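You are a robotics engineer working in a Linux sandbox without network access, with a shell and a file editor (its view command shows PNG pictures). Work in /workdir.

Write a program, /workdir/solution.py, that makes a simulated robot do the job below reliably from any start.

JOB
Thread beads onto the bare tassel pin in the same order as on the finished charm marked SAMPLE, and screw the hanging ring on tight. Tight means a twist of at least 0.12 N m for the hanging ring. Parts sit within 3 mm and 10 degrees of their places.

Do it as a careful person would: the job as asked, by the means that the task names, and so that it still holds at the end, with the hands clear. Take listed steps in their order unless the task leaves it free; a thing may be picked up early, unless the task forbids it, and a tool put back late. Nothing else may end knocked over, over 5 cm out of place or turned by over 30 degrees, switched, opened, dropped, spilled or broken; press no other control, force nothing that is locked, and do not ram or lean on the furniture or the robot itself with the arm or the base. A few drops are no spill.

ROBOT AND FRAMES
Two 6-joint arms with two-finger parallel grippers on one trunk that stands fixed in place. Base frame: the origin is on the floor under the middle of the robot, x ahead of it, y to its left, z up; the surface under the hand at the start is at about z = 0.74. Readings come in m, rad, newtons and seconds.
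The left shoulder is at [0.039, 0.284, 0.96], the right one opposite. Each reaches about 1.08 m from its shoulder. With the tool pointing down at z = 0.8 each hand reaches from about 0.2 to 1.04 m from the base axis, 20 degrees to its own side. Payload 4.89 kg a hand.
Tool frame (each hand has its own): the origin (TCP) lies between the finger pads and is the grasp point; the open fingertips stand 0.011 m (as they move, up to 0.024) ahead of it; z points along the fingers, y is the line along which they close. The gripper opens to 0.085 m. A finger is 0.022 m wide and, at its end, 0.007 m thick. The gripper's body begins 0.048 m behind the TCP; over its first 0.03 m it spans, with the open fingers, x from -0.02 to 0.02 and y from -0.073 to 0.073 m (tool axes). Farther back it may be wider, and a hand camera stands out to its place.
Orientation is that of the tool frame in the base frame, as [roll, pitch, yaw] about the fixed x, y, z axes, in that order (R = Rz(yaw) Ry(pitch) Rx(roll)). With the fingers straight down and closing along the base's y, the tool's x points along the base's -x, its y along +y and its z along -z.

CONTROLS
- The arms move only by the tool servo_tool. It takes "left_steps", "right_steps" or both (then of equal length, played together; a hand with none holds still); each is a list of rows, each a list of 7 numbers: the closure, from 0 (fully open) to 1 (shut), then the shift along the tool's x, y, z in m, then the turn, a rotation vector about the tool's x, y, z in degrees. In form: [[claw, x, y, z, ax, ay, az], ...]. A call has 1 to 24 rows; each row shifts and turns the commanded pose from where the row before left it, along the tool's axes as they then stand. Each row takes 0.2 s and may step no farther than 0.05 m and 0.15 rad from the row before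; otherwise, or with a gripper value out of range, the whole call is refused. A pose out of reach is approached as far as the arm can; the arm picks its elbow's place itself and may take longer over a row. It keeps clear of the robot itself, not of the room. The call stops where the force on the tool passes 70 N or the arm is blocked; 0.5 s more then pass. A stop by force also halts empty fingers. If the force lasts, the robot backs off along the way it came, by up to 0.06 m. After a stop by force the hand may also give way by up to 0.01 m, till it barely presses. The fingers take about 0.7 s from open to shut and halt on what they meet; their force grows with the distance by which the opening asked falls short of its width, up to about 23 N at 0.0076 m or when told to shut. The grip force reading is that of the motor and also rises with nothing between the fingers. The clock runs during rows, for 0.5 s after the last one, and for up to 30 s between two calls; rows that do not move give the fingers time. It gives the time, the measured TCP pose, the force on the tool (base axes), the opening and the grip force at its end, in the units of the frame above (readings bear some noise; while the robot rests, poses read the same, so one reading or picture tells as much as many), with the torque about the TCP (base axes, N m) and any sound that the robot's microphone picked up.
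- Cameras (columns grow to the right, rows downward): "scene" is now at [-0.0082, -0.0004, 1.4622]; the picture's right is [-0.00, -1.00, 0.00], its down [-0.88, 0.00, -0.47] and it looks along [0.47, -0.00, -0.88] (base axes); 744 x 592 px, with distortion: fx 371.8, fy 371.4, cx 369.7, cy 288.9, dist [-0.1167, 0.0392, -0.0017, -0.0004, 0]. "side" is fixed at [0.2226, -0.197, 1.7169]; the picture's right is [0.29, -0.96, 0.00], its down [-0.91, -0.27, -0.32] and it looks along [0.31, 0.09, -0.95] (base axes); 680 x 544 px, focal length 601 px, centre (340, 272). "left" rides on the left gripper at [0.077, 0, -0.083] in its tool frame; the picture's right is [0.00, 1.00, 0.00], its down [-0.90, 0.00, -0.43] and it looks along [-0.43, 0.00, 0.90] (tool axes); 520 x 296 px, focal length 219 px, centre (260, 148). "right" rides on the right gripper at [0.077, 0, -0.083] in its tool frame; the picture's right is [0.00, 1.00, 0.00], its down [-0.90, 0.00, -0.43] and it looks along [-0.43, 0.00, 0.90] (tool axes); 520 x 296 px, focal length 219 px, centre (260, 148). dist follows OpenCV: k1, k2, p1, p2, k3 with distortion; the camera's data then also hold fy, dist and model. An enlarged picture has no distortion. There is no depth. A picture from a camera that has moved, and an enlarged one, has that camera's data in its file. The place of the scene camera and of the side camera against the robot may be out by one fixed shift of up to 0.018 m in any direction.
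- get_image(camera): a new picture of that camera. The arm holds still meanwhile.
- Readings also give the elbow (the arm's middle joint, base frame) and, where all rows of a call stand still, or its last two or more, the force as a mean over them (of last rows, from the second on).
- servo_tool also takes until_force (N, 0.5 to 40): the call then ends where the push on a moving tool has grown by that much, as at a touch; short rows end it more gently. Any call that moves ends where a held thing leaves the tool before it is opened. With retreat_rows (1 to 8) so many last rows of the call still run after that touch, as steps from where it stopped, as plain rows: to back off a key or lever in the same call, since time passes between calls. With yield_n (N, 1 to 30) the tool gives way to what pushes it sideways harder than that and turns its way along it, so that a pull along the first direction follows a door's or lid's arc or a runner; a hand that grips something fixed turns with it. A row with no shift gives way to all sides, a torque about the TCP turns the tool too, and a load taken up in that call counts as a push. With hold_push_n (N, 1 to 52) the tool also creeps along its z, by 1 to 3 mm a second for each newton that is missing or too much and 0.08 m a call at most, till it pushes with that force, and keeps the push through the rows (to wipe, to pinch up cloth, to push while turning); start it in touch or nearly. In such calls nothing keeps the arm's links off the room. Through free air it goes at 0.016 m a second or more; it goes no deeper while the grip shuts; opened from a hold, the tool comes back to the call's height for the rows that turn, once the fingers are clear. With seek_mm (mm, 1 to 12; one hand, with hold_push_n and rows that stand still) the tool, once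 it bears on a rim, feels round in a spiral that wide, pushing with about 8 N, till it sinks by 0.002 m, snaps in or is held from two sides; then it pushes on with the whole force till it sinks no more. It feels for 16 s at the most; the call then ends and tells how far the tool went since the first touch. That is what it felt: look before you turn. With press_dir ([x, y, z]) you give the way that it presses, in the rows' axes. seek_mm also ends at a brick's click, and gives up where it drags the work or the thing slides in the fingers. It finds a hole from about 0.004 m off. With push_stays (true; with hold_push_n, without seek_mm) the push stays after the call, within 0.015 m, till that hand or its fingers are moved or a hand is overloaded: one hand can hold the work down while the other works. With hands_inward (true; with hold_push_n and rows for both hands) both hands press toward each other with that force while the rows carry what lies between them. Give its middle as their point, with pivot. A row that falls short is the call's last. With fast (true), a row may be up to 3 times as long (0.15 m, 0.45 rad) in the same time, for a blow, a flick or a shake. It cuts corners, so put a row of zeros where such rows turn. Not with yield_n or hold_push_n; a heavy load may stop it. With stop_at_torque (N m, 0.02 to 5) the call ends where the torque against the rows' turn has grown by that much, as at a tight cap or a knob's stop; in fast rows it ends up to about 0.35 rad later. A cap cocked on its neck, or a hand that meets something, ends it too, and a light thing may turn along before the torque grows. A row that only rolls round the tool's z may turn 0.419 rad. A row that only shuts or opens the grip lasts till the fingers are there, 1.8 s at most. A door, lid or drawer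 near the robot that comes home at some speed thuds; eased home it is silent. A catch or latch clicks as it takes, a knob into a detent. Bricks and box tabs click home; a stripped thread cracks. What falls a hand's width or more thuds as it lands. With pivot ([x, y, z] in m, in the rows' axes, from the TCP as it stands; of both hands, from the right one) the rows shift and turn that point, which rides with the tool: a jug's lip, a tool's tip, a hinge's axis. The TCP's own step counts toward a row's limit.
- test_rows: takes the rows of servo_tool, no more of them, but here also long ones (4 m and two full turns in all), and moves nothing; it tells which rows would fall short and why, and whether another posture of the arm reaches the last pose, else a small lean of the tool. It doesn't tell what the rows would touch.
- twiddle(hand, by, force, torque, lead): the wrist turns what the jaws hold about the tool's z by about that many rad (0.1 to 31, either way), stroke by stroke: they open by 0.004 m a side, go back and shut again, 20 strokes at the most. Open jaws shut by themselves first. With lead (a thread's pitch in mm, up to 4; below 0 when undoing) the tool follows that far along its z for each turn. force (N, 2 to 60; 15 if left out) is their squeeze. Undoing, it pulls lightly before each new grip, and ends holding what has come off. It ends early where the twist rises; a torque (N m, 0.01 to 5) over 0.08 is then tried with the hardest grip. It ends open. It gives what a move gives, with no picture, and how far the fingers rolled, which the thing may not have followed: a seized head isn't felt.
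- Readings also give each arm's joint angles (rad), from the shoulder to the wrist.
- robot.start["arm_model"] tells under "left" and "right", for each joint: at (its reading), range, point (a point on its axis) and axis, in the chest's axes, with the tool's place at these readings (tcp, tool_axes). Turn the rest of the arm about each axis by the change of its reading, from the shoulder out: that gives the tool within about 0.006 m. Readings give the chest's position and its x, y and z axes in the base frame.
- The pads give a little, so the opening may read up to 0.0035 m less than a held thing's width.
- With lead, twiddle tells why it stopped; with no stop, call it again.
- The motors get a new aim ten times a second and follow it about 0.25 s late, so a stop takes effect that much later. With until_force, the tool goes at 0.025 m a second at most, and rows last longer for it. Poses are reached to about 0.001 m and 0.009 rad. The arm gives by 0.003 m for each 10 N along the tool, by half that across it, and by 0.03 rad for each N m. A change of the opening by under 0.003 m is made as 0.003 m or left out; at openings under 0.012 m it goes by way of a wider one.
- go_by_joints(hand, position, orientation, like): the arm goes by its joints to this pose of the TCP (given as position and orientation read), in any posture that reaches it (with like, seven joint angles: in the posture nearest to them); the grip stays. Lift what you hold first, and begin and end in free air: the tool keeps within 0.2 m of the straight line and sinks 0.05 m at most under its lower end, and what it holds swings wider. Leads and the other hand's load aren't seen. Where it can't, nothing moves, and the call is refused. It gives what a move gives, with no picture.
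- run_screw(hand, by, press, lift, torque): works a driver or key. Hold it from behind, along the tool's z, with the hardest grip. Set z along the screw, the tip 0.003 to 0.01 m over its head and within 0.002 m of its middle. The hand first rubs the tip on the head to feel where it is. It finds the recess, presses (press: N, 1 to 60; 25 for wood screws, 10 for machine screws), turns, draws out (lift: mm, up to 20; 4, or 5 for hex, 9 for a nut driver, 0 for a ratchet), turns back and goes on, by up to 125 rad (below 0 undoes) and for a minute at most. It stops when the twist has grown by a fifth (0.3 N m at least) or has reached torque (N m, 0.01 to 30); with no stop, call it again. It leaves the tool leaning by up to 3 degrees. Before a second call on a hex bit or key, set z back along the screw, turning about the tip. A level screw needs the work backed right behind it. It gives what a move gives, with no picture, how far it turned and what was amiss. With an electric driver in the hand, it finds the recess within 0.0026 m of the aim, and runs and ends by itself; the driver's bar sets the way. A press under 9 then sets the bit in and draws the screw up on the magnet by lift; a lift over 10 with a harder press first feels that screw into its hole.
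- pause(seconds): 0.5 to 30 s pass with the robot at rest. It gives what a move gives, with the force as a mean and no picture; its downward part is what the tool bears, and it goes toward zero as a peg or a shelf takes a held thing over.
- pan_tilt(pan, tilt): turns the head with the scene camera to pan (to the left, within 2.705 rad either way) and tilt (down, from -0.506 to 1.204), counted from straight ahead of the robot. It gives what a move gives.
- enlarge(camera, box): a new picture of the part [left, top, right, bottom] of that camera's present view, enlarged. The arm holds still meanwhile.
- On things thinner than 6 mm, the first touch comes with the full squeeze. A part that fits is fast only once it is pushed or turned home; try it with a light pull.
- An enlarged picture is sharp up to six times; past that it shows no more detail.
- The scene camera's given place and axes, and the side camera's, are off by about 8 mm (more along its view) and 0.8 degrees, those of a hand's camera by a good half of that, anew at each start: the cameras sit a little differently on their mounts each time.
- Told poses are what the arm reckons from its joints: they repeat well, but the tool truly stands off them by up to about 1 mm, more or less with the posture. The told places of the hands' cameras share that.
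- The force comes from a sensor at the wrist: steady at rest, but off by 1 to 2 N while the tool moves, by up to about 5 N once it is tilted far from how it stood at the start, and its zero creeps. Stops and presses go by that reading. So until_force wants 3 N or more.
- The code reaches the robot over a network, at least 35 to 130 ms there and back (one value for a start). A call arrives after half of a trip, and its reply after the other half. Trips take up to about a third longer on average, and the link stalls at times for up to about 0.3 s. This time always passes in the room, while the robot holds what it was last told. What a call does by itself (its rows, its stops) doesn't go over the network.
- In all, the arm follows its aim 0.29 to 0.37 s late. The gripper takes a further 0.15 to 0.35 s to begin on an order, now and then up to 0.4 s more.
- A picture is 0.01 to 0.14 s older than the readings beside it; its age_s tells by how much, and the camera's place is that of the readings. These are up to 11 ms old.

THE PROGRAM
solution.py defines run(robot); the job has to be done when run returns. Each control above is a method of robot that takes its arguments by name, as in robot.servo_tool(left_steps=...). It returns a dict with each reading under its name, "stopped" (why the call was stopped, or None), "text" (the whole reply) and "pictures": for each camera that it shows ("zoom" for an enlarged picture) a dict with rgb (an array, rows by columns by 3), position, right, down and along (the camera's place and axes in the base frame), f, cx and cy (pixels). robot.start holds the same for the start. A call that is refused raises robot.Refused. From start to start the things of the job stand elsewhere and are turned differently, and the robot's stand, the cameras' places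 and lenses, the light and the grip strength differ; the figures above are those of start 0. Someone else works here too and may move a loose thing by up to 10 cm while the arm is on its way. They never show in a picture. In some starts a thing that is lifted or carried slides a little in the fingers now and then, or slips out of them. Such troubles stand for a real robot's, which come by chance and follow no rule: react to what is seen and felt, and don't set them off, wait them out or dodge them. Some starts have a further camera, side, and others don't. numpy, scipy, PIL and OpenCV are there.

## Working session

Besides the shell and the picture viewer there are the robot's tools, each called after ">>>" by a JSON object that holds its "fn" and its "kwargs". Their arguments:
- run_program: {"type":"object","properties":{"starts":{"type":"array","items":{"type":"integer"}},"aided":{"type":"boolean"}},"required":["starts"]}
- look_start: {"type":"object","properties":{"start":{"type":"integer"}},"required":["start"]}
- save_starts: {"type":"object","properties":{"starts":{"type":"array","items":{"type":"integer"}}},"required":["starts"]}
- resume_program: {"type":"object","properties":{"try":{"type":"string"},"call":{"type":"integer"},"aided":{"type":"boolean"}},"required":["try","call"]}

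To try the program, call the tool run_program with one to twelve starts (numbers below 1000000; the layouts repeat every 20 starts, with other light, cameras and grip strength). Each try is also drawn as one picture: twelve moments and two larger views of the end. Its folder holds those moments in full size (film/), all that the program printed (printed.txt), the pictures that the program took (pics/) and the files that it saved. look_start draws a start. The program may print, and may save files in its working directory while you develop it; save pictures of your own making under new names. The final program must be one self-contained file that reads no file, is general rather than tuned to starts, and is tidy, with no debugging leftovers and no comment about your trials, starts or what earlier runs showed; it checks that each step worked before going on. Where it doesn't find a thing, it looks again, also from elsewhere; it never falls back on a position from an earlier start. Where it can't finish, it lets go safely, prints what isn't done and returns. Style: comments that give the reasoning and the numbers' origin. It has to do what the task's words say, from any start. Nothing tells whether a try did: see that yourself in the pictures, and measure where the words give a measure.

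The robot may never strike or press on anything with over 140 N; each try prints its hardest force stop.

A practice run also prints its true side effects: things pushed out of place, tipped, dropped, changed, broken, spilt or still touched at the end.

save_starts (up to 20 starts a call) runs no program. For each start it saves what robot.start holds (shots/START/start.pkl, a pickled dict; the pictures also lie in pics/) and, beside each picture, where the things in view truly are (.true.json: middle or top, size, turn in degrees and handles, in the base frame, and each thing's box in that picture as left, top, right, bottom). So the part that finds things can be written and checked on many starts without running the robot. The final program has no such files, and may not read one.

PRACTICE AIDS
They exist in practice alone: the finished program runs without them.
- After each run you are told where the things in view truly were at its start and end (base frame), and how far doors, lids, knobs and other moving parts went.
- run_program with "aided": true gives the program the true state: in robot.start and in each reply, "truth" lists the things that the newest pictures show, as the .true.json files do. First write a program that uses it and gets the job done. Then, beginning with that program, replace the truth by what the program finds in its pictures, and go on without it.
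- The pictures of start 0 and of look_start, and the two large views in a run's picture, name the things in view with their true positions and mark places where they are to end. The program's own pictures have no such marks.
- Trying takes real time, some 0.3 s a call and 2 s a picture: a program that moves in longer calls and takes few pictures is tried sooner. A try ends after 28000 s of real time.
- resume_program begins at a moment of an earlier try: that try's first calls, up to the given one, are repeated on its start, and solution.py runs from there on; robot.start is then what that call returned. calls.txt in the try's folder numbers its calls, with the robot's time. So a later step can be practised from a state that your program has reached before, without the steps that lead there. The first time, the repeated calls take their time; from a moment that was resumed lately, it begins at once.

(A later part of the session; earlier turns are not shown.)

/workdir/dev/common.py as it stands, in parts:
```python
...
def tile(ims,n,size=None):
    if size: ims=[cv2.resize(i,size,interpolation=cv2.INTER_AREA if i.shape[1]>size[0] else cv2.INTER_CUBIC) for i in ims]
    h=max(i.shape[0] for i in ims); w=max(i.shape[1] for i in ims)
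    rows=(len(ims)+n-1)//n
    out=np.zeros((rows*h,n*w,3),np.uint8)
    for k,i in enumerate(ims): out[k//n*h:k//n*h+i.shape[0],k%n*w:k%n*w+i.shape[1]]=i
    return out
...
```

View /workdir/dev/v.png

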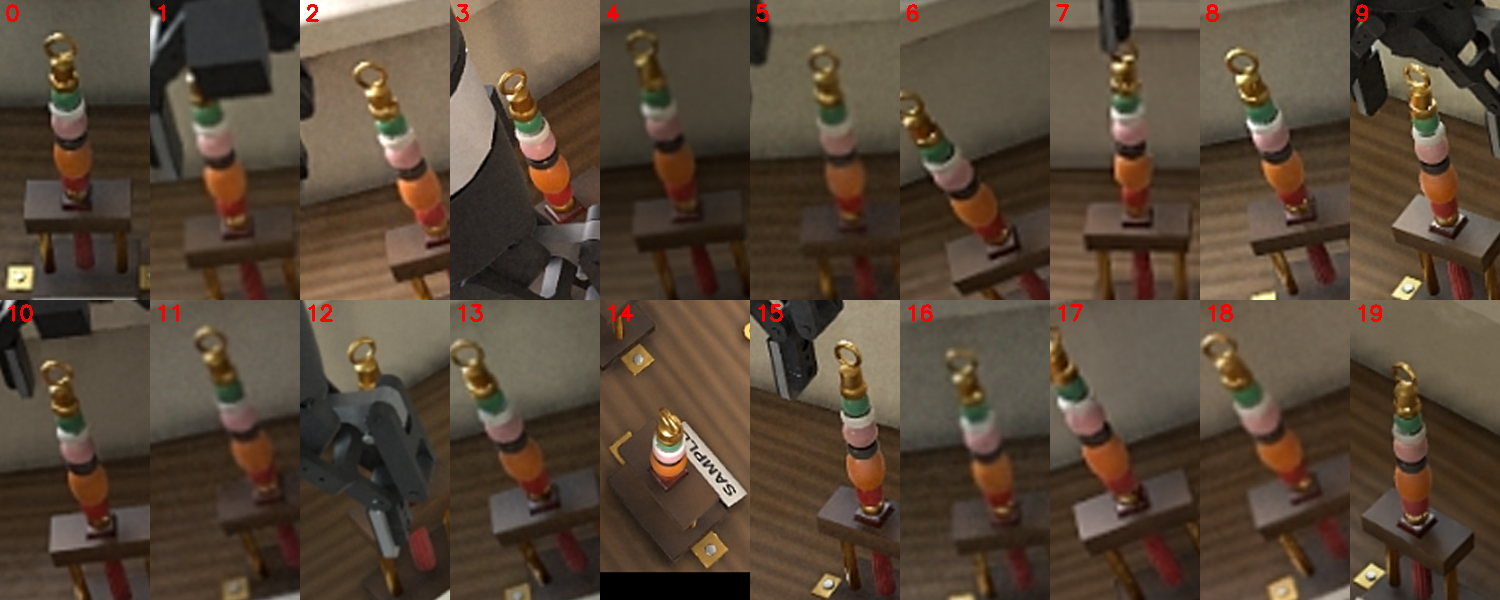

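View /workdir/dev/v2.png

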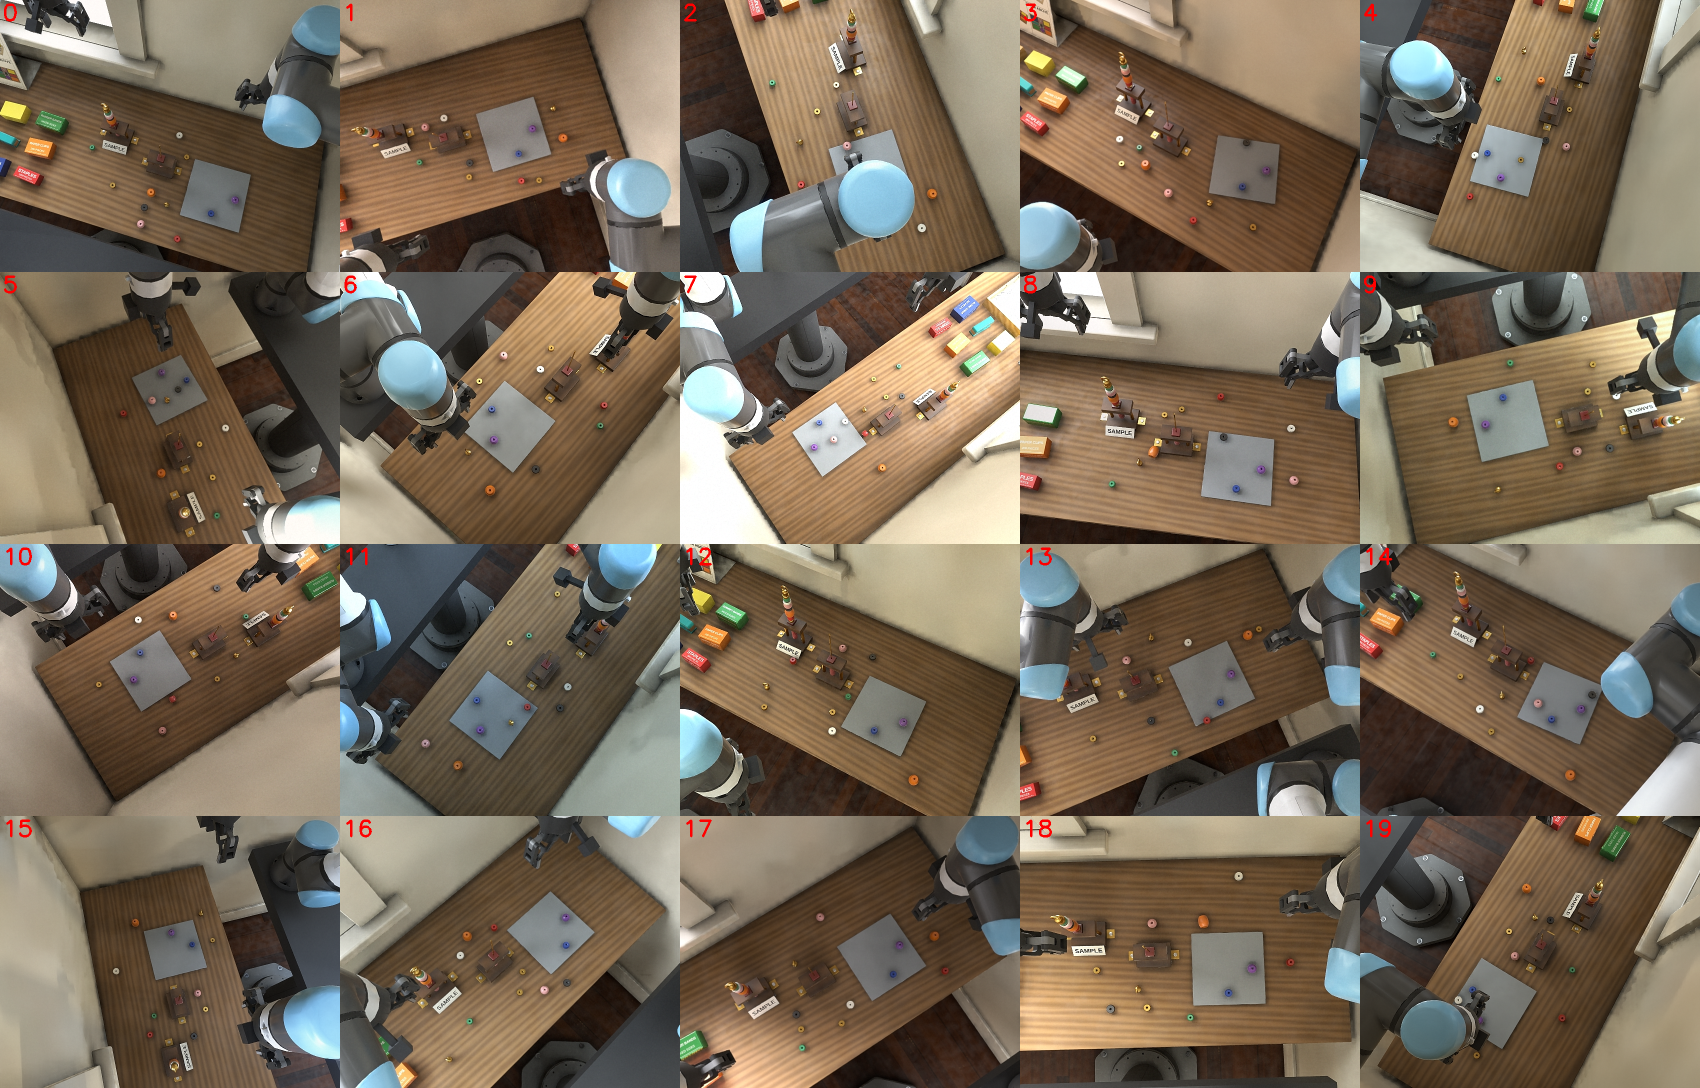

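```bash
cd /workdir; cat > dev/lib.py <<'EOF'
import numpy as np, cv2, pickle, json
from scipy.spatial.transform import Rotation as Rot
np.set_printoptions(precision=4, suppress=True, linewidth=200)
DOWN=np.diag([-1.,1,-1])
def rz(a): return Rot.from_euler('z',a,degrees=True).as_matrix()
def ry(a): return Rot.from_euler('y',a,degrees=True).as_matrix()
def rx(a): return Rot.from_euler('x',a,degrees=True).as_matrix()
def proj(p, X):
    d = np.asarray(X,float) - np.asarray(p['position'])
    z = d @ np.asarray(p['along'])
    x, y = d @ np.asarray(p['right']) / z, d @ np.asarray(p['down']) / z
    if 'dist' in p:
        k1,k2,p1,p2,k3 = p['dist']; r2=x*x+y*y
        s=1+k1*r2+k2*r2*r2+k3*r2**3
        x,y = x*s+2*p1*x*y+p2*(r2+2*x*x), y*s+p1*(r2+2*y*y)+2*p2*x*y
    return np.stack([p['cx']+p['f']*x, p['cy']+p.get('fy',p['f'])*y],-1)
class Bot:
    def __init__(s,robot):
        s.r=robot; s.st=dict(robot.start); s.grip={'left':0.,'right':0.}; s.log=[]
        s.pics=dict(robot.start.get('pictures',{}))
    def upd(s,r):
        s.st.update({k:v for k,v in r.items() if k!='pictures'}); return r
    def pose(s,h): return np.array(s.st[h+'_position']), Rot.from_euler('xyz',s.st[h+'_orientation']).as_matrix()
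    def rows(s,h,p,R,step=0.04,turn=0.13,p0=None,R0=None):
        if p0 is None: p0,R0=s.pose(h)
        w=Rot.from_matrix(R0.T@R).as_rotvec()
        n=max(1,int(np.ceil(max(np.linalg.norm(p-p0)/step,np.linalg.norm(w)/turn))))
        out=[]
        for i in range(n):
            Ri=R0@Rot.from_rotvec(w*i/n).as_matrix()
            out.append([s.grip[h],*(Ri.T@(p-p0)/n),*np.degrees(w/n)])
        return [[float(x) for x in r] for r in out]
    def play(s,h,rows,**kw):
        for i in range(0,len(rows),24):
            r=s.upd(s.r.servo_tool(**{h+'_steps':rows[i:i+24]},**kw))
            if r['stopped']: print('STOP',r['stopped']); break
        return r
    def go(s,h,p,R=None,step=0.04,turn=0.13,**kw):
        p=np.array(p,float)
        if R is None: R=s.pose(h)[1]
        r=s.play(h,s.rows(h,p,R,step,turn),**kw)
        return r
    def err(s,h,p,R):
        q,Q=s.pose(h); return (q-p)*1000, np.degrees(Rot.from_matrix(Q@R.T).as_rotvec())
    def claw(s,h,c,n=1):
        s.grip[h]=float(c); return s.play(h,[[float(c),0,0,0,0,0,0]]*n)
    def say(s,h,tag=''):
        st=s.st; print(tag,'t',st['time_s'],'p',st[h+'_position'],'F',st[h+'_contact_force'],'T',st[h+'_torque'],'gap',st[h+'_finger_gap'],'ff',st[h+'_finger_force'])
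    def cam(s,h):
        p,R=s.pose(h)
        return dict(position=p+R@[.077,0,-.083],right=R@[0,1,0],down=R@[-.9026,0,-.4305],along=R@[-.4305,0,.9026],f=219.2,cx=260,cy=148)
    def img(s,c):
        r=s.upd(s.r.get_image(camera=c)); s.pics[c]=r['pictures'][c]; return s.pics[c]
    def zoom(s,c,X,k=6):
        cam=s.cam(c) if c in('left','right') else s.pics[c]
        W,H=(520,296) if c in('left','right') else cam['rgb'].shape[1::-1]
        u,v=proj(cam,X); w,h=W/k,H/k
        l=int(np.clip(u-w/2,0,W-w)); t=int(np.clip(v-h/2,0,H-h))
        r=s.upd(s.r.enlarge(camera=c,box=[l,t,int(l+w),int(t+h)]))
        return r['pictures']['zoom']
    def thing(s,name,i=0):
        return [t for t in s.st['truth'] if t['name']==name][i]
EOF
cat > solution.py <<'EOF'
import sys; sys.path.insert(0,'/workdir/dev')
from lib import *
def run(robot):
    b=Bot(robot); h='right'
    pin=np.array(b.thing('tassel pin')['centre']); pin[2]=0.977
    bead=np.array(b.thing('black disc bead')['centre'])
    for c in (0.2,0.4,0.5,0.6,0.7,0.8,0.9,1.0,0.5):
        b.claw(h,c); b.say(h,f'c={c}')
    p=np.array([bead[0],bead[1],1.05]); b.go(h,p,DOWN); print(b.err(h,p,DOWN))
    b.upd(robot.pause(seconds=1)); print(b.err(h,p,DOWN))
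    b.go(h,p,DOWN); print(b.err(h,p,DOWN))
    p[2]=0.82; R=DOWN; b.go(h,p,R); print(b.err(h,p,R))
    b.img(h); b.zoom(h,bead)
    p[2]=0.7665; b.go(h,p,R,step=0.01); print(b.err(h,p,R))
    b.go(h,p,R,step=0.01); print(b.err(h,p,R)); b.say(h)
    b.zoom(h,bead,4)
    b.zoom('scene',p+[0,0,0.1],3)
    b.claw(h,1.0); b.say(h,'shut')
    b.zoom(h,bead,5)
    b.go(h,p+[0,0,0.28],R)
    p=pin+[0,0,0.0265+0.025]; b.go(h,p,R); b.go(h,p,R); print(b.err(h,p,R)); b.say(h)
    b.zoom(h,pin+[0,0,0.015],4)
    b.zoom('scene',pin+[0,0,0.08],3)
    b.go(h,pin+[0,0,0.0265+0.003],R,step=0.01); b.say(h)
    for i in range(6):
        b.go(h,b.pose(h)[0]-[0,0,0.003],R,step=0.001,until_force=4); b.say(h)
    b.zoom(h,pin,5)
    b.go(h,pin-[0,0,0.03],R,step=0.004,until_force=4); b.say(h)
    b.zoom(h,pin-[0,0,0.03],3)
    r=b.claw(h,0.5); print(r['text'][-300:])
    b.go(h,pin+[0,0,0.08],R)
    b.zoom('scene',pin-[0,0,0.08],5)
EOF
```

```text
(no output)
```

>>> {"fn": "run_program", "kwargs": {"starts": [0], "aided": true}}

```text
start 0: the program ran to its end; ended at 40 s after 39 calls; force stops 0; side effects: none; picture: runs/003_start0/film.png
truly, at the start (base frame, m): gold spacer bead middle [0.332, 0.024, 0.744], turned 106.0 degrees; red barrel bead middle [0.232, -0.222, 0.749], turned 159.0 degrees; long amber bead middle [0.344, -0.104, 0.755], turned -123.0 degrees; black disc bead middle [0.294, -0.096, 0.744], turned 155.0 degrees; rose quartz bead middle [0.243, -0.102, 0.75], turned -45.0 degrees; white disc bead middle [0.557, -0.137, 0.744], turned -44.0 degrees; green jade bead middle [0.432, 0.132, 0.747], turned -100.0 degrees; gold spacer bead middle [0.49, -0.181, 0.744], turned -105.0 degrees; hanging ring middle [0.322, -0.162, 0.757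], turned 96.0 degrees; finished charm middle [0.498, 0.06, 0.885], turned -90.0 degrees; tassel pin middle [0.438, -0.11, 0.871], turned -90.0 degrees; purple amethyst bead middle [0.396, -0.365, 0.756], turned 90.0 degrees; bead board middle [0.398, -0.305, 0.743], turned -90.0 degrees; rubber band tin middle [0.473, 0.29, 0.761], turned -93.0 degrees; blue barrel bead middle [0.334, -0.302, 0.755], turned 90.0 degrees; paper clip box middle [0.378, 0.29, 0.76], turned -86.0 degrees
truly, at the end (base frame, m): gold spacer bead middle [0.332, 0.024, 0.744], turned 106.0 degrees; red barrel bead middle [0.232, -0.222, 0.749], turned 159.0 degrees; long amber bead middle [0.344, -0.104, 0.755], turned -123.0 degrees; black disc bead middle [0.298, -0.09, 0.744], turned 160.0 degrees; rose quartz bead middle [0.243, -0.102, 0.75], turned -45.0 degrees; white disc bead middle [0.557, -0.137, 0.744], turned -44.0 degrees; green jade bead middle [0.432, 0.132, 0.747], turned -100.0 degrees; gold spacer bead middle [0.49, -0.181, 0.744], turned -105.0 degrees; hanging ring middle [0.322, -0.162, 0.757], turned 96.0 degrees; tassel pin middle [0.438, -0.11, 0.871], turned -90.0 degrees; finished charm middle [0.498, 0.06, 0.885], turned -90.0 degrees; bead board middle [0.398, -0.305, 0.743], turned -90.0 degrees; blue barrel bead middle [0.334, -0.302, 0.755], turned 90.0 degrees; rubber band tin middle [0.473, 0.29, 0.761], turned -93.0 degrees; purple amethyst bead middle [0.396, -0.365, 0.756], turned 90.0 degrees; paper clip box middle [0.378, 0.29, 0.76], turned -86.0 degrees
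 0.2, -0.3]), array([-0.0912,  0.1146, -0.0339]))
(array([-0.2, -0.2, -0.6]), array([-0.0913,  0.    , -0.034 ]))
(array([0.6, 0. , 0.5]), array([ 0.0233, -0.    , -0.034 ]))
 t 21.3 p [0.2946, -0.096, 0.767] F [0.5, 0.3, -0.3] T [-0.05, 0.07, 0.0] gap 0.0427 ff 0.0
shut t 22.7 p [0.2944, -0.096, 0.7668] F [0.5, 0.1, -0.4] T [-0.01, 0.08, 0.01] gap 0.0211 ff 22.7
STOP stopped in row 4 (right hand): the held thing left the tool; the commanded pose is now the measured one
(array([-0.8,  0.5, -0.1]), array([ 0.0912, -0.1146, -0.0339]))
 t 26.8 p [0.4372, -0.1095, 1.0284] F [-0.2, 0.1, 0.1] T [-0.03, -0.03, -0.01] gap 0.0 ff 16.2
 t 28.3 p [0.4383, -0.1102, 1.0074] F [0.0, 0.6, 0.7] T [-0.1, 0.0, 0.01] gap 0.0 ff 16.9
 t 29.6 p [0.4384, -0.1103, 1.0045] F [0.3, 0.5, -0.1] T [-0.08, 0.04, 0.01] gap 0.0 ff 16.8
 t 30.9 p [0.4384, -0.1101, 1.0009] F [0.1, 0.4, 0.4] T [-0.07, 0.02, 0.0] gap 0.0 ff 15.7
STOP stopped in row 4 (right hand): the force on the tool changed by as much as was asked; the commanded pose now lies on the row's line, as far along as the tool got
 t 32.2 p [0.4384, -0.11, 1.0008] F [0.0, 0.5, 0.3] T [-0.08, 0.01, 0.01] gap 0.0 ff 16.9
STOP stopped in row 4 (right hand): the force on the tool changed by as much as was asked; the commanded pose now lies on the row's line, as far along as the tool got
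 t 33.6 p [0.4384, -0.11, 1.0008] F [0.0, 0.6, 0.5] T [-0.1, 0.0, 0.01] gap 0.0 ff 16.7
STOP stopped in row 4 (right hand): the force on the tool changed by as much as was asked; the commanded pose now lies on the row's line, as far along as the tool got
 t 35.0 p [0.4385, -0.1099, 1.0008] F [0.0, 0.6, 0.4] T [-0.11, 0.01, 0.01] gap 0.0 ff 16.8
STOP stopped in row 4 (right hand): the force on the tool changed by as much as was asked; the commanded pose now lies on the row's line, as far along as the tool got
 t 36.4 p [0.4384, -0.1099, 1.0008] F [-0.1, 0.4, 0.2] T [-0.07, -0.02, 0.0] gap 0.0 ff 16.2
STOP stopped in row 2 (right hand): the force on the tool changed by as much as was asked; the commanded pose now lies on the row's line, as far along as the tool got
 t 37.5 p [0.4385, -0.1097, 1.0008] F [-0.2, 0.3, 0.8] T [-0.07, -0.02, 0.0] gap 0.0 ff 16.6
ight_joint angles: [0.41, 0.016, 0.0, 1.925, 1.934, 1.574, 0.408]
right_elbow: [0.063, -0.4108, 1.3849]
right joints allow a turn about the tool's z of: [2.618, -3.316]
chest position: [-0.0, 0.0001, 0.96]
chest axes: [[1.0, 0.0, 0.0], [0.0, 1.0, 0.0], [0.0, 0.0, 1.0]]
head pan, tilt: [-0.005, 1.08]
```

```bash
cd /workdir; head -20 runs/003_start0/printed.txt; cat runs/003_start0/calls.txt | sed -n 14,30p; ls runs/003_start0/pics/*.png; cat > dev/show.py <<'EOF'
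import sys; sys.path.insert(0,'/workdir/dev')
from common import *
run=glob.glob(f'/workdir/runs/{int(sys.argv[1]):03d}_*')[0]
n=int(sys.argv[2]); w=int(sys.argv[3])
fs=sorted(glob.glob(run+'/pics/*.png')); fs=[f for f in fs if '/000_' not in f]
if len(sys.argv)>4:
    ids=[]
    for a in sys.argv[4:]:
        if '-' in a: x,y=a.split('-'); ids+=list(range(int(x),int(y)+1))
        else: ids.append(int(a))
    fs=[f for f in fs if int(f.split('/')[-1].split('_')[0]) in ids]
ims=[]
for f in fs:
    im=cv2.imread(f); im=cv2.resize(im,(w,int(im.shape[0]*w/im.shape[1])),interpolation=cv2.INTER_AREA if im.shape[1]>w else cv2.INTER_CUBIC)
    cv2.putText(im,f.split('/')[-1][:-4],(3,14),0,.5,(0,255,255),1); ims.append(im)
cv2.imwrite('/workdir/dev/v.png',tile(ims,n))
EOF
python3 dev/show.py 3 3 520
```

```text
c=0.2 t 1.3 p [0.5547, -0.3262, 1.0889] F [0.2, 0.0, 0.0] T [-0.01, 0.02, 0.0] gap 0.0684 ff 0.0
c=0.4 t 2.8 p [0.5547, -0.3262, 1.0889] F [-0.2, 0.0, 0.1] T [0.0, -0.03, 0.0] gap 0.0511 ff 0.1
c=0.5 t 3.9 p [0.5547, -0.3262, 1.0889] F [-0.1, 0.1, 0.0] T [-0.01, -0.01, 0.0] gap 0.0425 ff 0.1
c=0.6 t 5.2 p [0.5547, -0.3262, 1.0889] F [0.1, 0.0, 0.0] T [0.0, 0.02, 0.0] gap 0.0343 ff 0.0
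c=0.7 t 6.3 p [0.5547, -0.3262, 1.0889] F [0.0, 0.2, 0.3] T [-0.02, 0.0, 0.0] gap 0.0252 ff 0.0
c=0.8 t 7.6 p [0.5547, -0.3262, 1.0889] F [0.0, 0.1, 0.0] T [-0.02, 0.01, 0.0] gap 0.0173 ff 0.1
c=0.9 t 8.7 p [0.5547, -0.3262, 1.0889] F [0.0, 0.1, 0.2] T [-0.01, 0.0, 0.0] gap 0.0084 ff 0.1
c=1.0 t 10.0 p [0.5547, -0.3262, 1.0888] F [0.0, 0.2, 0.2] T [-0.02, 0.0, 0.0] gap 0.0 ff 16.7
c=0.5 t 11.5 p [0.5547, -0.3262, 1.0889] F [0.1, -0.1, 0.1] T [0.01, 0.02, 0.0] gap 0.0427 ff 0.0
(array([-0.8,  0. ,  0.3]), array([-0.2059, -0.1145, -0.0342]))
(array([-0.5, -0.2,  0.4]), array([ 0.0233, -0.    , -0.034 ]))
(array([ 0.3, -0.3,  0.3]), array([ 0.0233, -0.    , -0.034 ]))
(array([-0.7,  0.2, -0.3]), array([-0.0912,  0.1146, -0.0339]))
(array([-0.2, -0.2, -0.6]), array([-0.0913,  0.    , -0.034 ]))
(array([0.6, 0. , 0.5]), array([ 0.0233, -0.    , -0.034 ]))
 t 21.3 p [0.2946, -0.096, 0.767] F [0.5, 0.3, -0.3] T [-0.05, 0.07, 0.0] gap 0.0427 ff 0.0
shut t 22.7 p [0.2944, -0.096, 0.7668] F [0.5, 0.1, -0.4] T [-0.01, 0.08, 0.01] gap 0.0211 ff 22.7
STOP stopped in row 4 (right hand): the held thing left the tool; the commanded pose is now the measured one
(array([-0.8,  0.5, -0.1]), array([ 0.0912, -0.1146, -0.0339]))
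 t 26.8 p [0.4372, -0.1095, 1.0284] F [-0.2, 0.1, 0.1] T [-0.03, -0.03, -0.01] gap 0.0 ff 16.2
14 18.4 s get_image
15 18.5 s enlarge
16 20.4 s servo_tool
17 21.3 s servo_tool
18 21.4 s enlarge
19 21.4 s enlarge
20 22.7 s servo_tool
21 22.8 s enlarge
22 24.2 s servo_tool
23 25.9 s servo_tool
24 26.8 s servo_tool
25 26.9 s enlarge
26 26.9 s enlarge
27 28.3 s servo_tool
28 29.6 s servo_tool
29 30.9 s servo_tool
30 32.2 s servo_tool
runs/003_start0/pics/000_left.png
runs/003_start0/pics/000_right.png
runs/003_start0/pics/000_scene.png
runs/003_start0/pics/000_side.png
runs/003_start0/pics/017_right.png
runs/003_start0/pics/018_zoom.png
runs/003_start0/pics/021_zoom.png
runs/003_start0/pics/022_zoom.png
runs/003_start0/pics/024_zoom.png
runs/003_start0/pics/029_zoom.png
runs/003_start0/pics/030_zoom.png
runs/003_start0/pics/040_zoom.png
runs/003_start0/pics/042_zoom.png
runs/003_start0/pics/046_zoom.png
```

View /workdir/dev/v.png

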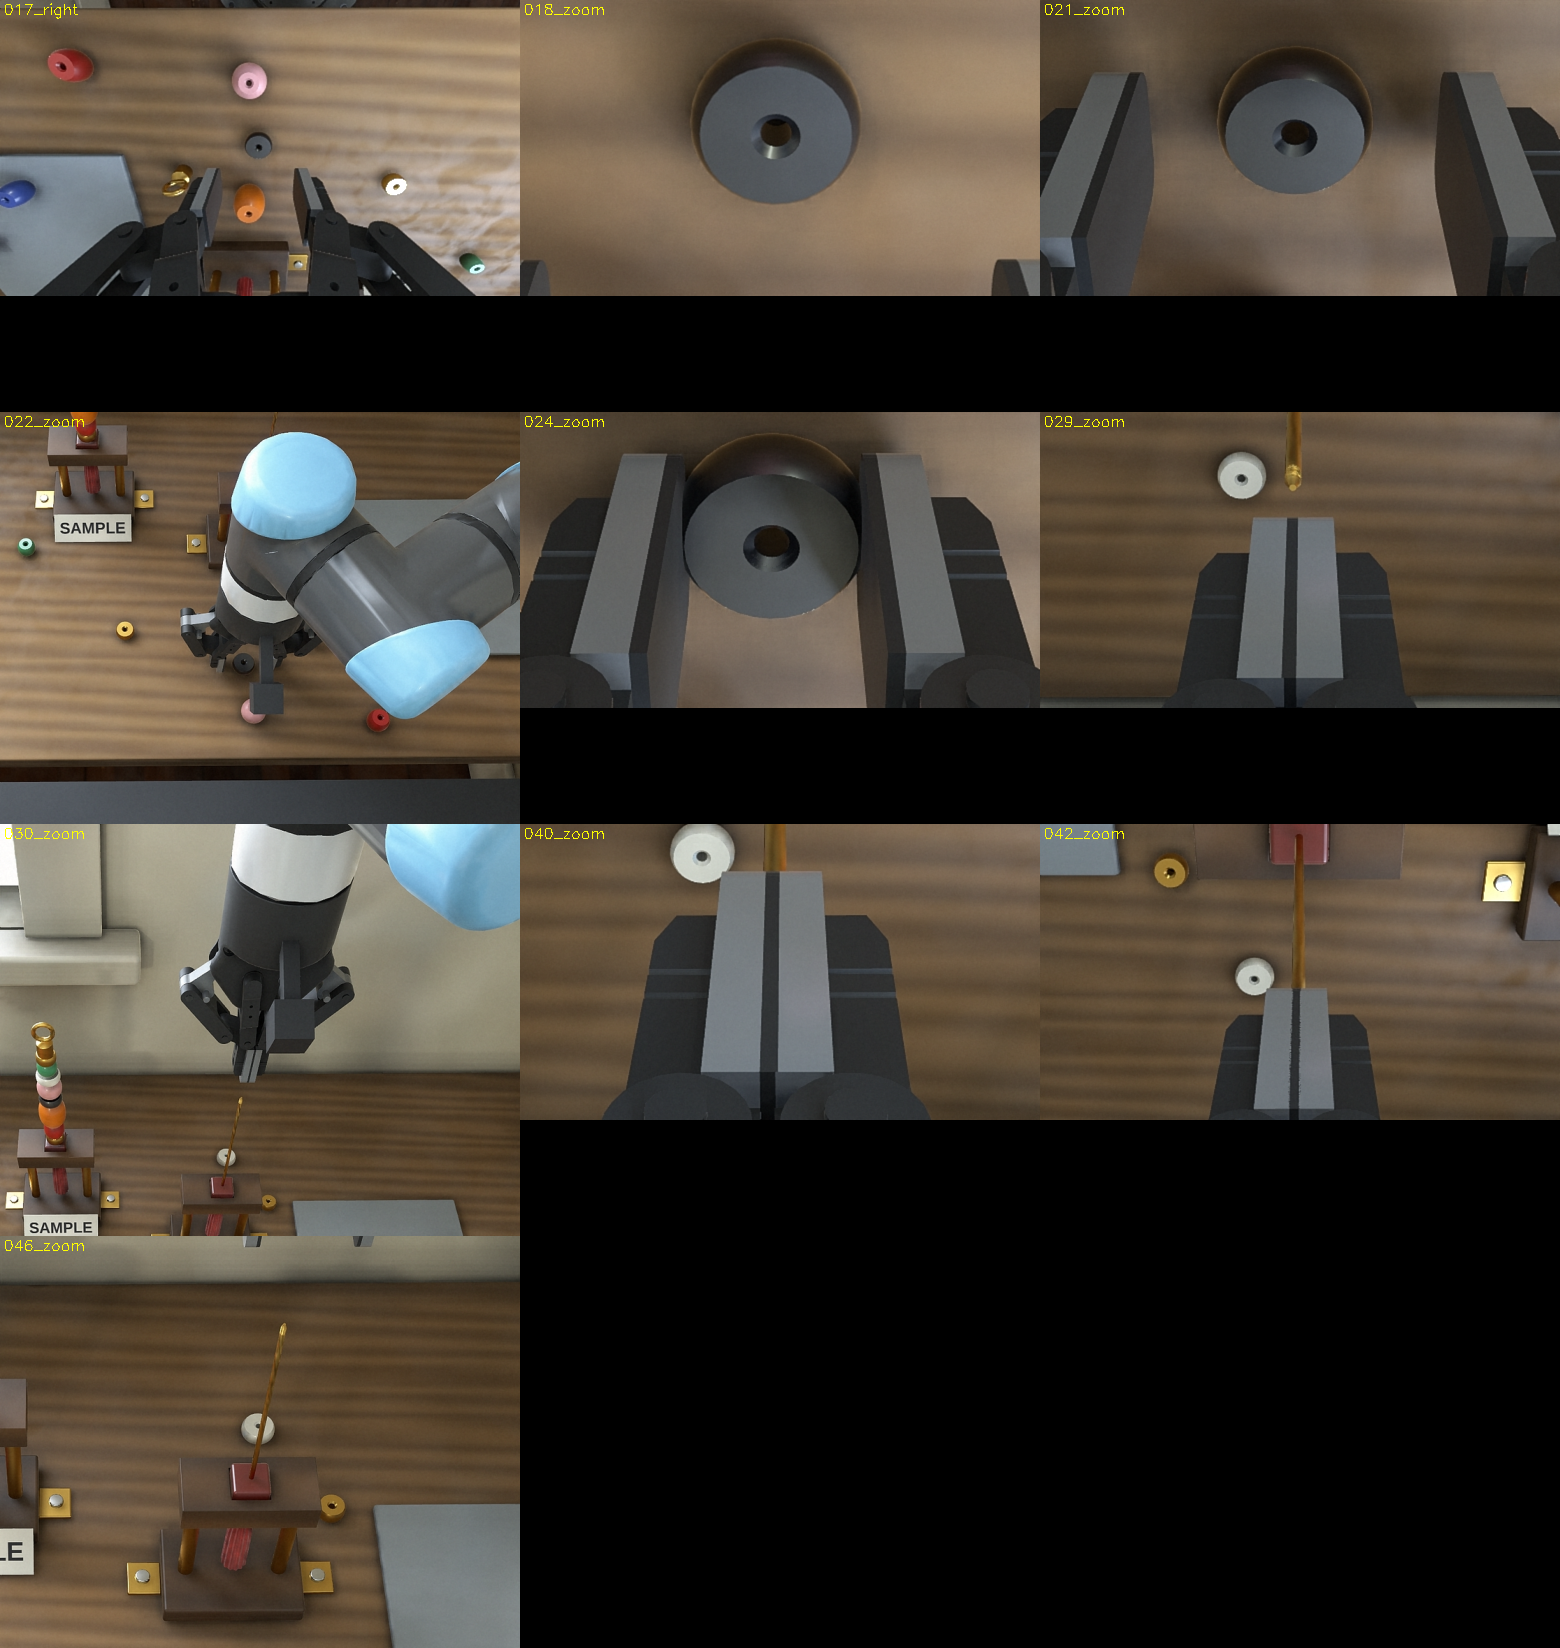

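```bash
cd /workdir; cat >> dev/lib.py <<'EOF'
SZ={'gold spacer bead':(.019,.009),'red barrel bead':(.021,.018),'long amber bead':(.027,.030),'black disc bead':(.023,.009),'rose quartz bead':(.024,.02),'white disc bead':(.023,.009),'green jade bead':(.019,.014),'hanging ring':(.015,.035)}
def claw_for(gap): return float(np.clip(1-gap/0.0852,0,1))
EOF
cat > solution.py <<'EOF'
import sys; sys.path.insert(0,'/workdir/dev')
from lib import *
def run(robot):
    b=Bot(robot)
    T=list(robot.start['truth'])
    pin=np.array(b.thing('tassel pin')['centre']); pin[2]=0.977
    stack=0.853
    h='right'
    b.go('left',[0.4,0.45,1.15],DOWN)
    for name,i,yaw in (('gold spacer bead',0,0),('red barrel bead',0,0),('long amber bead',0,0),('black disc bead',0,0),('rose quartz bead',0,0),('white disc bead',0,0),('green jade bead',0,-60),('gold spacer bead',1,-50)):
        bead=np.array([t for t in T if t['name']==name][i]['centre']); D,H=SZ[name]
        R=rz(yaw)@DOWN
        b.grip[h]=claw_for(D+0.012)
        p=np.array([bead[0],bead[1],1.05]); b.go(h,p,R)
        p[2]=0.79; b.go(h,p,R)
        p[2]=0.74+0.0243+0.0005; b.go(h,p,R,step=0.005); b.say(h,name)
        b.claw(h,1.0); b.say(h,'shut')
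        off=p[2]-0.74
        r=b.go(h,p+[0,0,0.28],R)
        if r['stopped']: continue
        p=pin+[0,0,off+0.02]; b.go(h,p,R); b.go(h,p,R); b.say(h)
        b.zoom(h,pin+[0,0,0.015],4)
        b.go(h,pin+[0,0,off+0.003],R,step=0.01)
        b.go(h,pin+[0,0,off-0.012],R,step=0.001,until_force=4); b.say(h,'in')
        b.zoom(h,pin-[0,0,0.01],4)
        z=max(stack+off+0.003,0.977-0.04)
        b.go(h,[pin[0],pin[1],z],R,step=0.004,until_force=4); b.say(h,'down')
        r=b.claw(h,claw_for(D+0.012)); print([k for k in r if k not in robot.start], r['text'][:100].split('\n')[0])
        b.go(h,pin+[0,0,0.08],R)
        stack+=H
    b.zoom('scene',pin-[0,0,0.06],5)
    b.zoom(h,pin-[0,0,0.01],4)
EOF
```

```text
(no output)
```

>>> {"fn": "run_program", "kwargs": {"starts": [0], "aided": true}}

```text
start 0: the program ran to its end; ended at 161 s after 106 calls; force stops 0; side effects: bead black is still touched; picture: runs/004_start0/film.png
truly, at the start (base frame, m): gold spacer bead middle [0.332, 0.024, 0.744], turned 106.0 degrees; red barrel bead middle [0.232, -0.222, 0.749], turned 159.0 degrees; long amber bead middle [0.344, -0.104, 0.755], turned -123.0 degrees; black disc bead middle [0.294, -0.096, 0.744], turned 155.0 degrees; rose quartz bead middle [0.243, -0.102, 0.75], turned -45.0 degrees; white disc bead middle [0.557, -0.137, 0.744], turned -44.0 degrees; green jade bead middle [0.432, 0.132, 0.747], turned -100.0 degrees; gold spacer bead middle [0.49, -0.181, 0.744], turned -105.0 degrees; hanging ring middle [0.322, -0.162, 0.757], turned 96.0 degrees; finished charm middle [0.498, 0.06, 0.885], turned -90.0 degrees; tassel pin middle [0.438, -0.11, 0.871], turned -90.0 degrees; purple amethyst bead middle [0.396, -0.365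, 0.756], turned 90.0 degrees; bead board middle [0.398, -0.305, 0.743], turned -90.0 degrees; rubber band tin middle [0.473, 0.29, 0.761], turned -93.0 degrees; blue barrel bead middle [0.334, -0.302, 0.755], turned 90.0 degrees; paper clip box middle [0.378, 0.29, 0.76], turned -86.0 degrees
truly, at the end (base frame, m): gold spacer bead middle [0.435, -0.106, 0.861], turned 86.0 degrees; red barrel bead middle [0.232, -0.222, 0.749], turned 159.0 degrees; long amber bead middle [0.432, -0.101, 0.88], turned -110.0 degrees; black disc bead middle [0.429, -0.097, 0.899], turned 141.0 degrees; rose quartz bead middle [0.426, -0.094, 0.912], turned -53.0 degrees; white disc bead middle [0.424, -0.09, 0.926], turned -49.0 degrees; green jade bead middle [0.499, 0.153, 0.747], turned -90.0 degrees; gold spacer bead middle [0.492, -0.18, 0.744], turned -107.0 degrees; hanging ring middle [0.322, -0.162, 0.757], turned 96.0 degrees; tassel pin middle [0.433, -0.103, 0.875], turned -91.0 degrees; bead board middle [0.398, -0.305, 0.743], turned -90.0 degrees; blue barrel bead middle [0.334, -0.302, 0.755], turned 90.0 degrees; purple amethyst bead middle [0.396, -0.365, 0.756], turned 90.0 degrees; finished charm middle [0.498, 0.06, 0.885], turned -90.0 degrees; mini stapler middle [0.378, 0.42, 0.763], turned -96.0 degrees; memo block middle [0.473, 0.425, 0.762], turned -88.0 degrees
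ut the tool's z of"] time_s: 88.2
rose quartz bead t 95.2 p [0.2432, -0.1017, 0.7643] F [0.2, 0.7, 0.3] T [-0.11, 0.03, 0.0] gap 0.0353 ff 0.0
shut t 96.7 p [0.2431, -0.1017, 0.7643] F [-0.6, -0.4, 3.4] T [-0.12, 0.03, 0.01] gap 0.0235 ff 22.6
 t 101.8 p [0.4383, -0.1101, 1.0212] F [0.3, 0.4, 0.0] T [-0.06, 0.05, 0.0] gap 0.0235 ff 23.0
in t 106.9 p [0.4377, -0.1099, 0.9889] F [0.4, 0.3, 0.1] T [-0.04, 0.05, 0.01] gap 0.0235 ff 22.9
down t 109.8 p [0.4379, -0.1098, 0.9474] F [0.1, 0.2, -0.1] T [-0.04, 0.01, 0.0] gap 0.0235 ff 22.8
['left_mean force', 'right_mean force', "right joints allow a turn about the tool's z of"] time_s: 111.1
white disc bead t 118.1 p [0.5567, -0.1372, 0.7652] F [0.5, 0.8, -0.1] T [-0.12, 0.08, 0.01] gap 0.0365 ff 0.1
shut t 119.6 p [0.5568, -0.1372, 0.7652] F [0.3, 0.8, -0.6] T [-0.11, 0.04, 0.01] gap 0.0228 ff 22.9
 t 124.1 p [0.4379, -0.1104, 1.0213] F [0.4, 0.6, -0.3] T [-0.11, 0.06, 0.0] gap 0.0228 ff 22.9
in t 129.2 p [0.4385, -0.1101, 0.9895] F [0.7, 0.5, -0.7] T [-0.07, 0.1, 0.0] gap 0.0228 ff 22.6
down t 131.2 p [0.4383, -0.11, 0.9665] F [-0.4, 0.3, -0.1] T [-0.05, -0.05, 0.0] gap 0.0228 ff 21.9
['left_mean force', 'right_mean force', "right joints allow a turn about the tool's z of"] time_s: 132.5
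green jade bead t 140.1 p [0.4319, 0.1324, 0.7647] F [0.4, 0.7, 0.3] T [-0.1, 0.04, 0.0] gap 0.0307 ff 0.1
shut t 141.4 p [0.4319, 0.1323, 0.7647] F [0.4, 0.8, 0.2] T [-0.12, 0.04, 0.0] gap 0.0 ff 18.7
 t 146.7 p [0.4383, -0.1098, 1.0218] F [-0.4, 0.7, -0.6] T [-0.1, -0.06, 0.0] gap 0.0 ff 18.2
STOP stopped in row 7 (right hand): the force on the tool changed by as much as was asked; the commanded pose now lies on the row's line, as far along as the tool got
in t 149.9 p [0.4384, -0.1102, 1.0009] F [0.6, -0.1, 0.4] T [-0.01, 0.05, 0.01] gap 0.0 ff 18.6
STOP stopped in row 2 (right hand): the force on the tool changed by as much as was asked; the commanded pose now lies on the row's line, as far along as the tool got
down t 151.0 p [0.4386, -0.1101, 1.0009] F [0.5, -0.5, 0.6] T [0.04, 0.05, 0.0] gap 0.0 ff 18.3
['left_mean force', 'right_mean force', "right joints allow a turn about the tool's z of"] time_s: 152.5
gold spacer bead t 158.9 p [0.4929, -0.1825, 0.7712] F [9.2, -10.0, 17.9] T [2.3, 1.95, -0.04] gap 0.0307 ff 0.0
shut t 160.2 p [0.4927, -0.1831, 0.7729] F [7.2, -12.2, 23.3] T [1.99, 1.63, 0.04] gap 0.0 ff 13.2
STOP stopped in row 3 (right hand): the held thing left the tool; the commanded pose is now the measured one
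```

```bash
cd /workdir; grep -v "^\['" runs/004_start0/printed.txt | head -24; python3 dev/show.py 4 4 400
```

```text
gold spacer bead t 9.4 p [0.3323, 0.0242, 0.7648] F [0.1, 0.2, 0.0] T [-0.03, 0.01, 0.01] gap 0.0312 ff 0.0
shut t 10.7 p [0.3322, 0.0242, 0.7647] F [0.1, 0.1, -0.3] T [-0.02, 0.01, 0.01] gap 0.0185 ff 22.8
 t 15.6 p [0.4377, -0.1095, 1.0221] F [-0.4, 0.7, -0.4] T [-0.11, -0.06, 0.0] gap 0.0185 ff 22.8
in t 20.5 p [0.4386, -0.1105, 0.9895] F [0.0, 0.2, 0.1] T [-0.03, 0.0, 0.0] gap 0.018 ff 22.8
down t 24.0 p [0.4382, -0.1096, 0.9366] F [0.2, 0.6, 0.6] T [-0.09, 0.03, 0.0] gap 0.018 ff 22.9
red barrel bead t 31.5 p [0.2305, -0.2226, 0.8024] F [-0.5, -0.2, 0.1] T [0.0, -0.08, 0.0] gap 0.0341 ff 0.1
shut t 32.8 p [0.2306, -0.2225, 0.8024] F [-0.1, 0.2, 0.0] T [-0.04, -0.02, 0.0] gap 0.0 ff 16.8
 t 37.8 p [0.4377, -0.1104, 1.0226] F [0.0, 0.8, 0.0] T [-0.11, -0.01, -0.01] gap 0.0 ff 17.2
STOP stopped in row 9 (right hand): the force on the tool changed by as much as was asked; the commanded pose now lies on the row's line, as far along as the tool got
in t 41.2 p [0.4385, -0.1093, 1.0011] F [-0.2, 0.1, 0.6] T [-0.04, -0.01, 0.0] gap 0.0 ff 17.2
STOP stopped in row 2 (right hand): the force on the tool changed by as much as was asked; the commanded pose now lies on the row's line, as far along as the tool got
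down t 42.2 p [0.4386, -0.1097, 1.0011] F [0.1, 0.8, 1.0] T [-0.12, 0.03, -0.01] gap 0.0 ff 17.6
long amber bead t 50.0 p [0.3445, -0.1038, 0.7653] F [0.3, 0.8, 0.2] T [-0.11, 0.05, 0.01] gap 0.0389 ff 0.0
shut t 51.2 p [0.3444, -0.1039, 0.7653] F [0.2, 0.7, 0.3] T [-0.09, 0.04, 0.01] gap 0.0259 ff 23.4
 t 55.5 p [0.4384, -0.1101, 1.0215] F [-0.8, 0.8, -0.4] T [-0.12, -0.12, -0.01] gap 0.0259 ff 22.4
in t 60.6 p [0.4376, -0.1097, 0.9898] F [0.5, 0.0, -0.6] T [-0.01, 0.07, 0.0] gap 0.0259 ff 23.1
down t 64.2 p [0.4381, -0.1097, 0.9362] F [0.1, 0.1, -0.6] T [-0.02, 0.01, 0.0] gap 0.0259 ff 23.1
black disc bead t 72.5 p [0.2951, -0.0959, 0.7644] F [0.5, 0.0, 0.0] T [-0.01, 0.07, 0.01] gap 0.0348 ff 0.1
shut t 73.8 p [0.2951, -0.0959, 0.7643] F [0.6, 0.0, -0.2] T [0.0, 0.08, 0.01] gap 0.0211 ff 23.0
 t 78.5 p [0.437, -0.1105, 1.0223] F [0.3, 0.9, -0.7] T [-0.12, 0.04, -0.01] gap 0.0211 ff 22.5
in t 83.3 p [0.4381, -0.1094, 0.9899] F [-0.4, 0.3, 0.2] T [-0.05, -0.07, 0.0] gap 0.0211 ff 22.3
down t 86.9 p [0.4382, -0.1094, 0.9379] F [-0.3, 0.3, 0.2] T [-0.06, -0.05, 0.0] gap 0.0211 ff 23.0
rose quartz bead t 95.2 p [0.2432, -0.1017, 0.7643] F [0.2, 0.7, 0.3] T [-0.11, 0.03, 0.0] gap 0.0353 ff 0.0
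shut t 96.7 p [0.2431, -0.1017, 0.7643] F [-0.6, -0.4, 3.4] T [-0.12, 0.03, 0.01] gap 0.0235 ff 22.6
```

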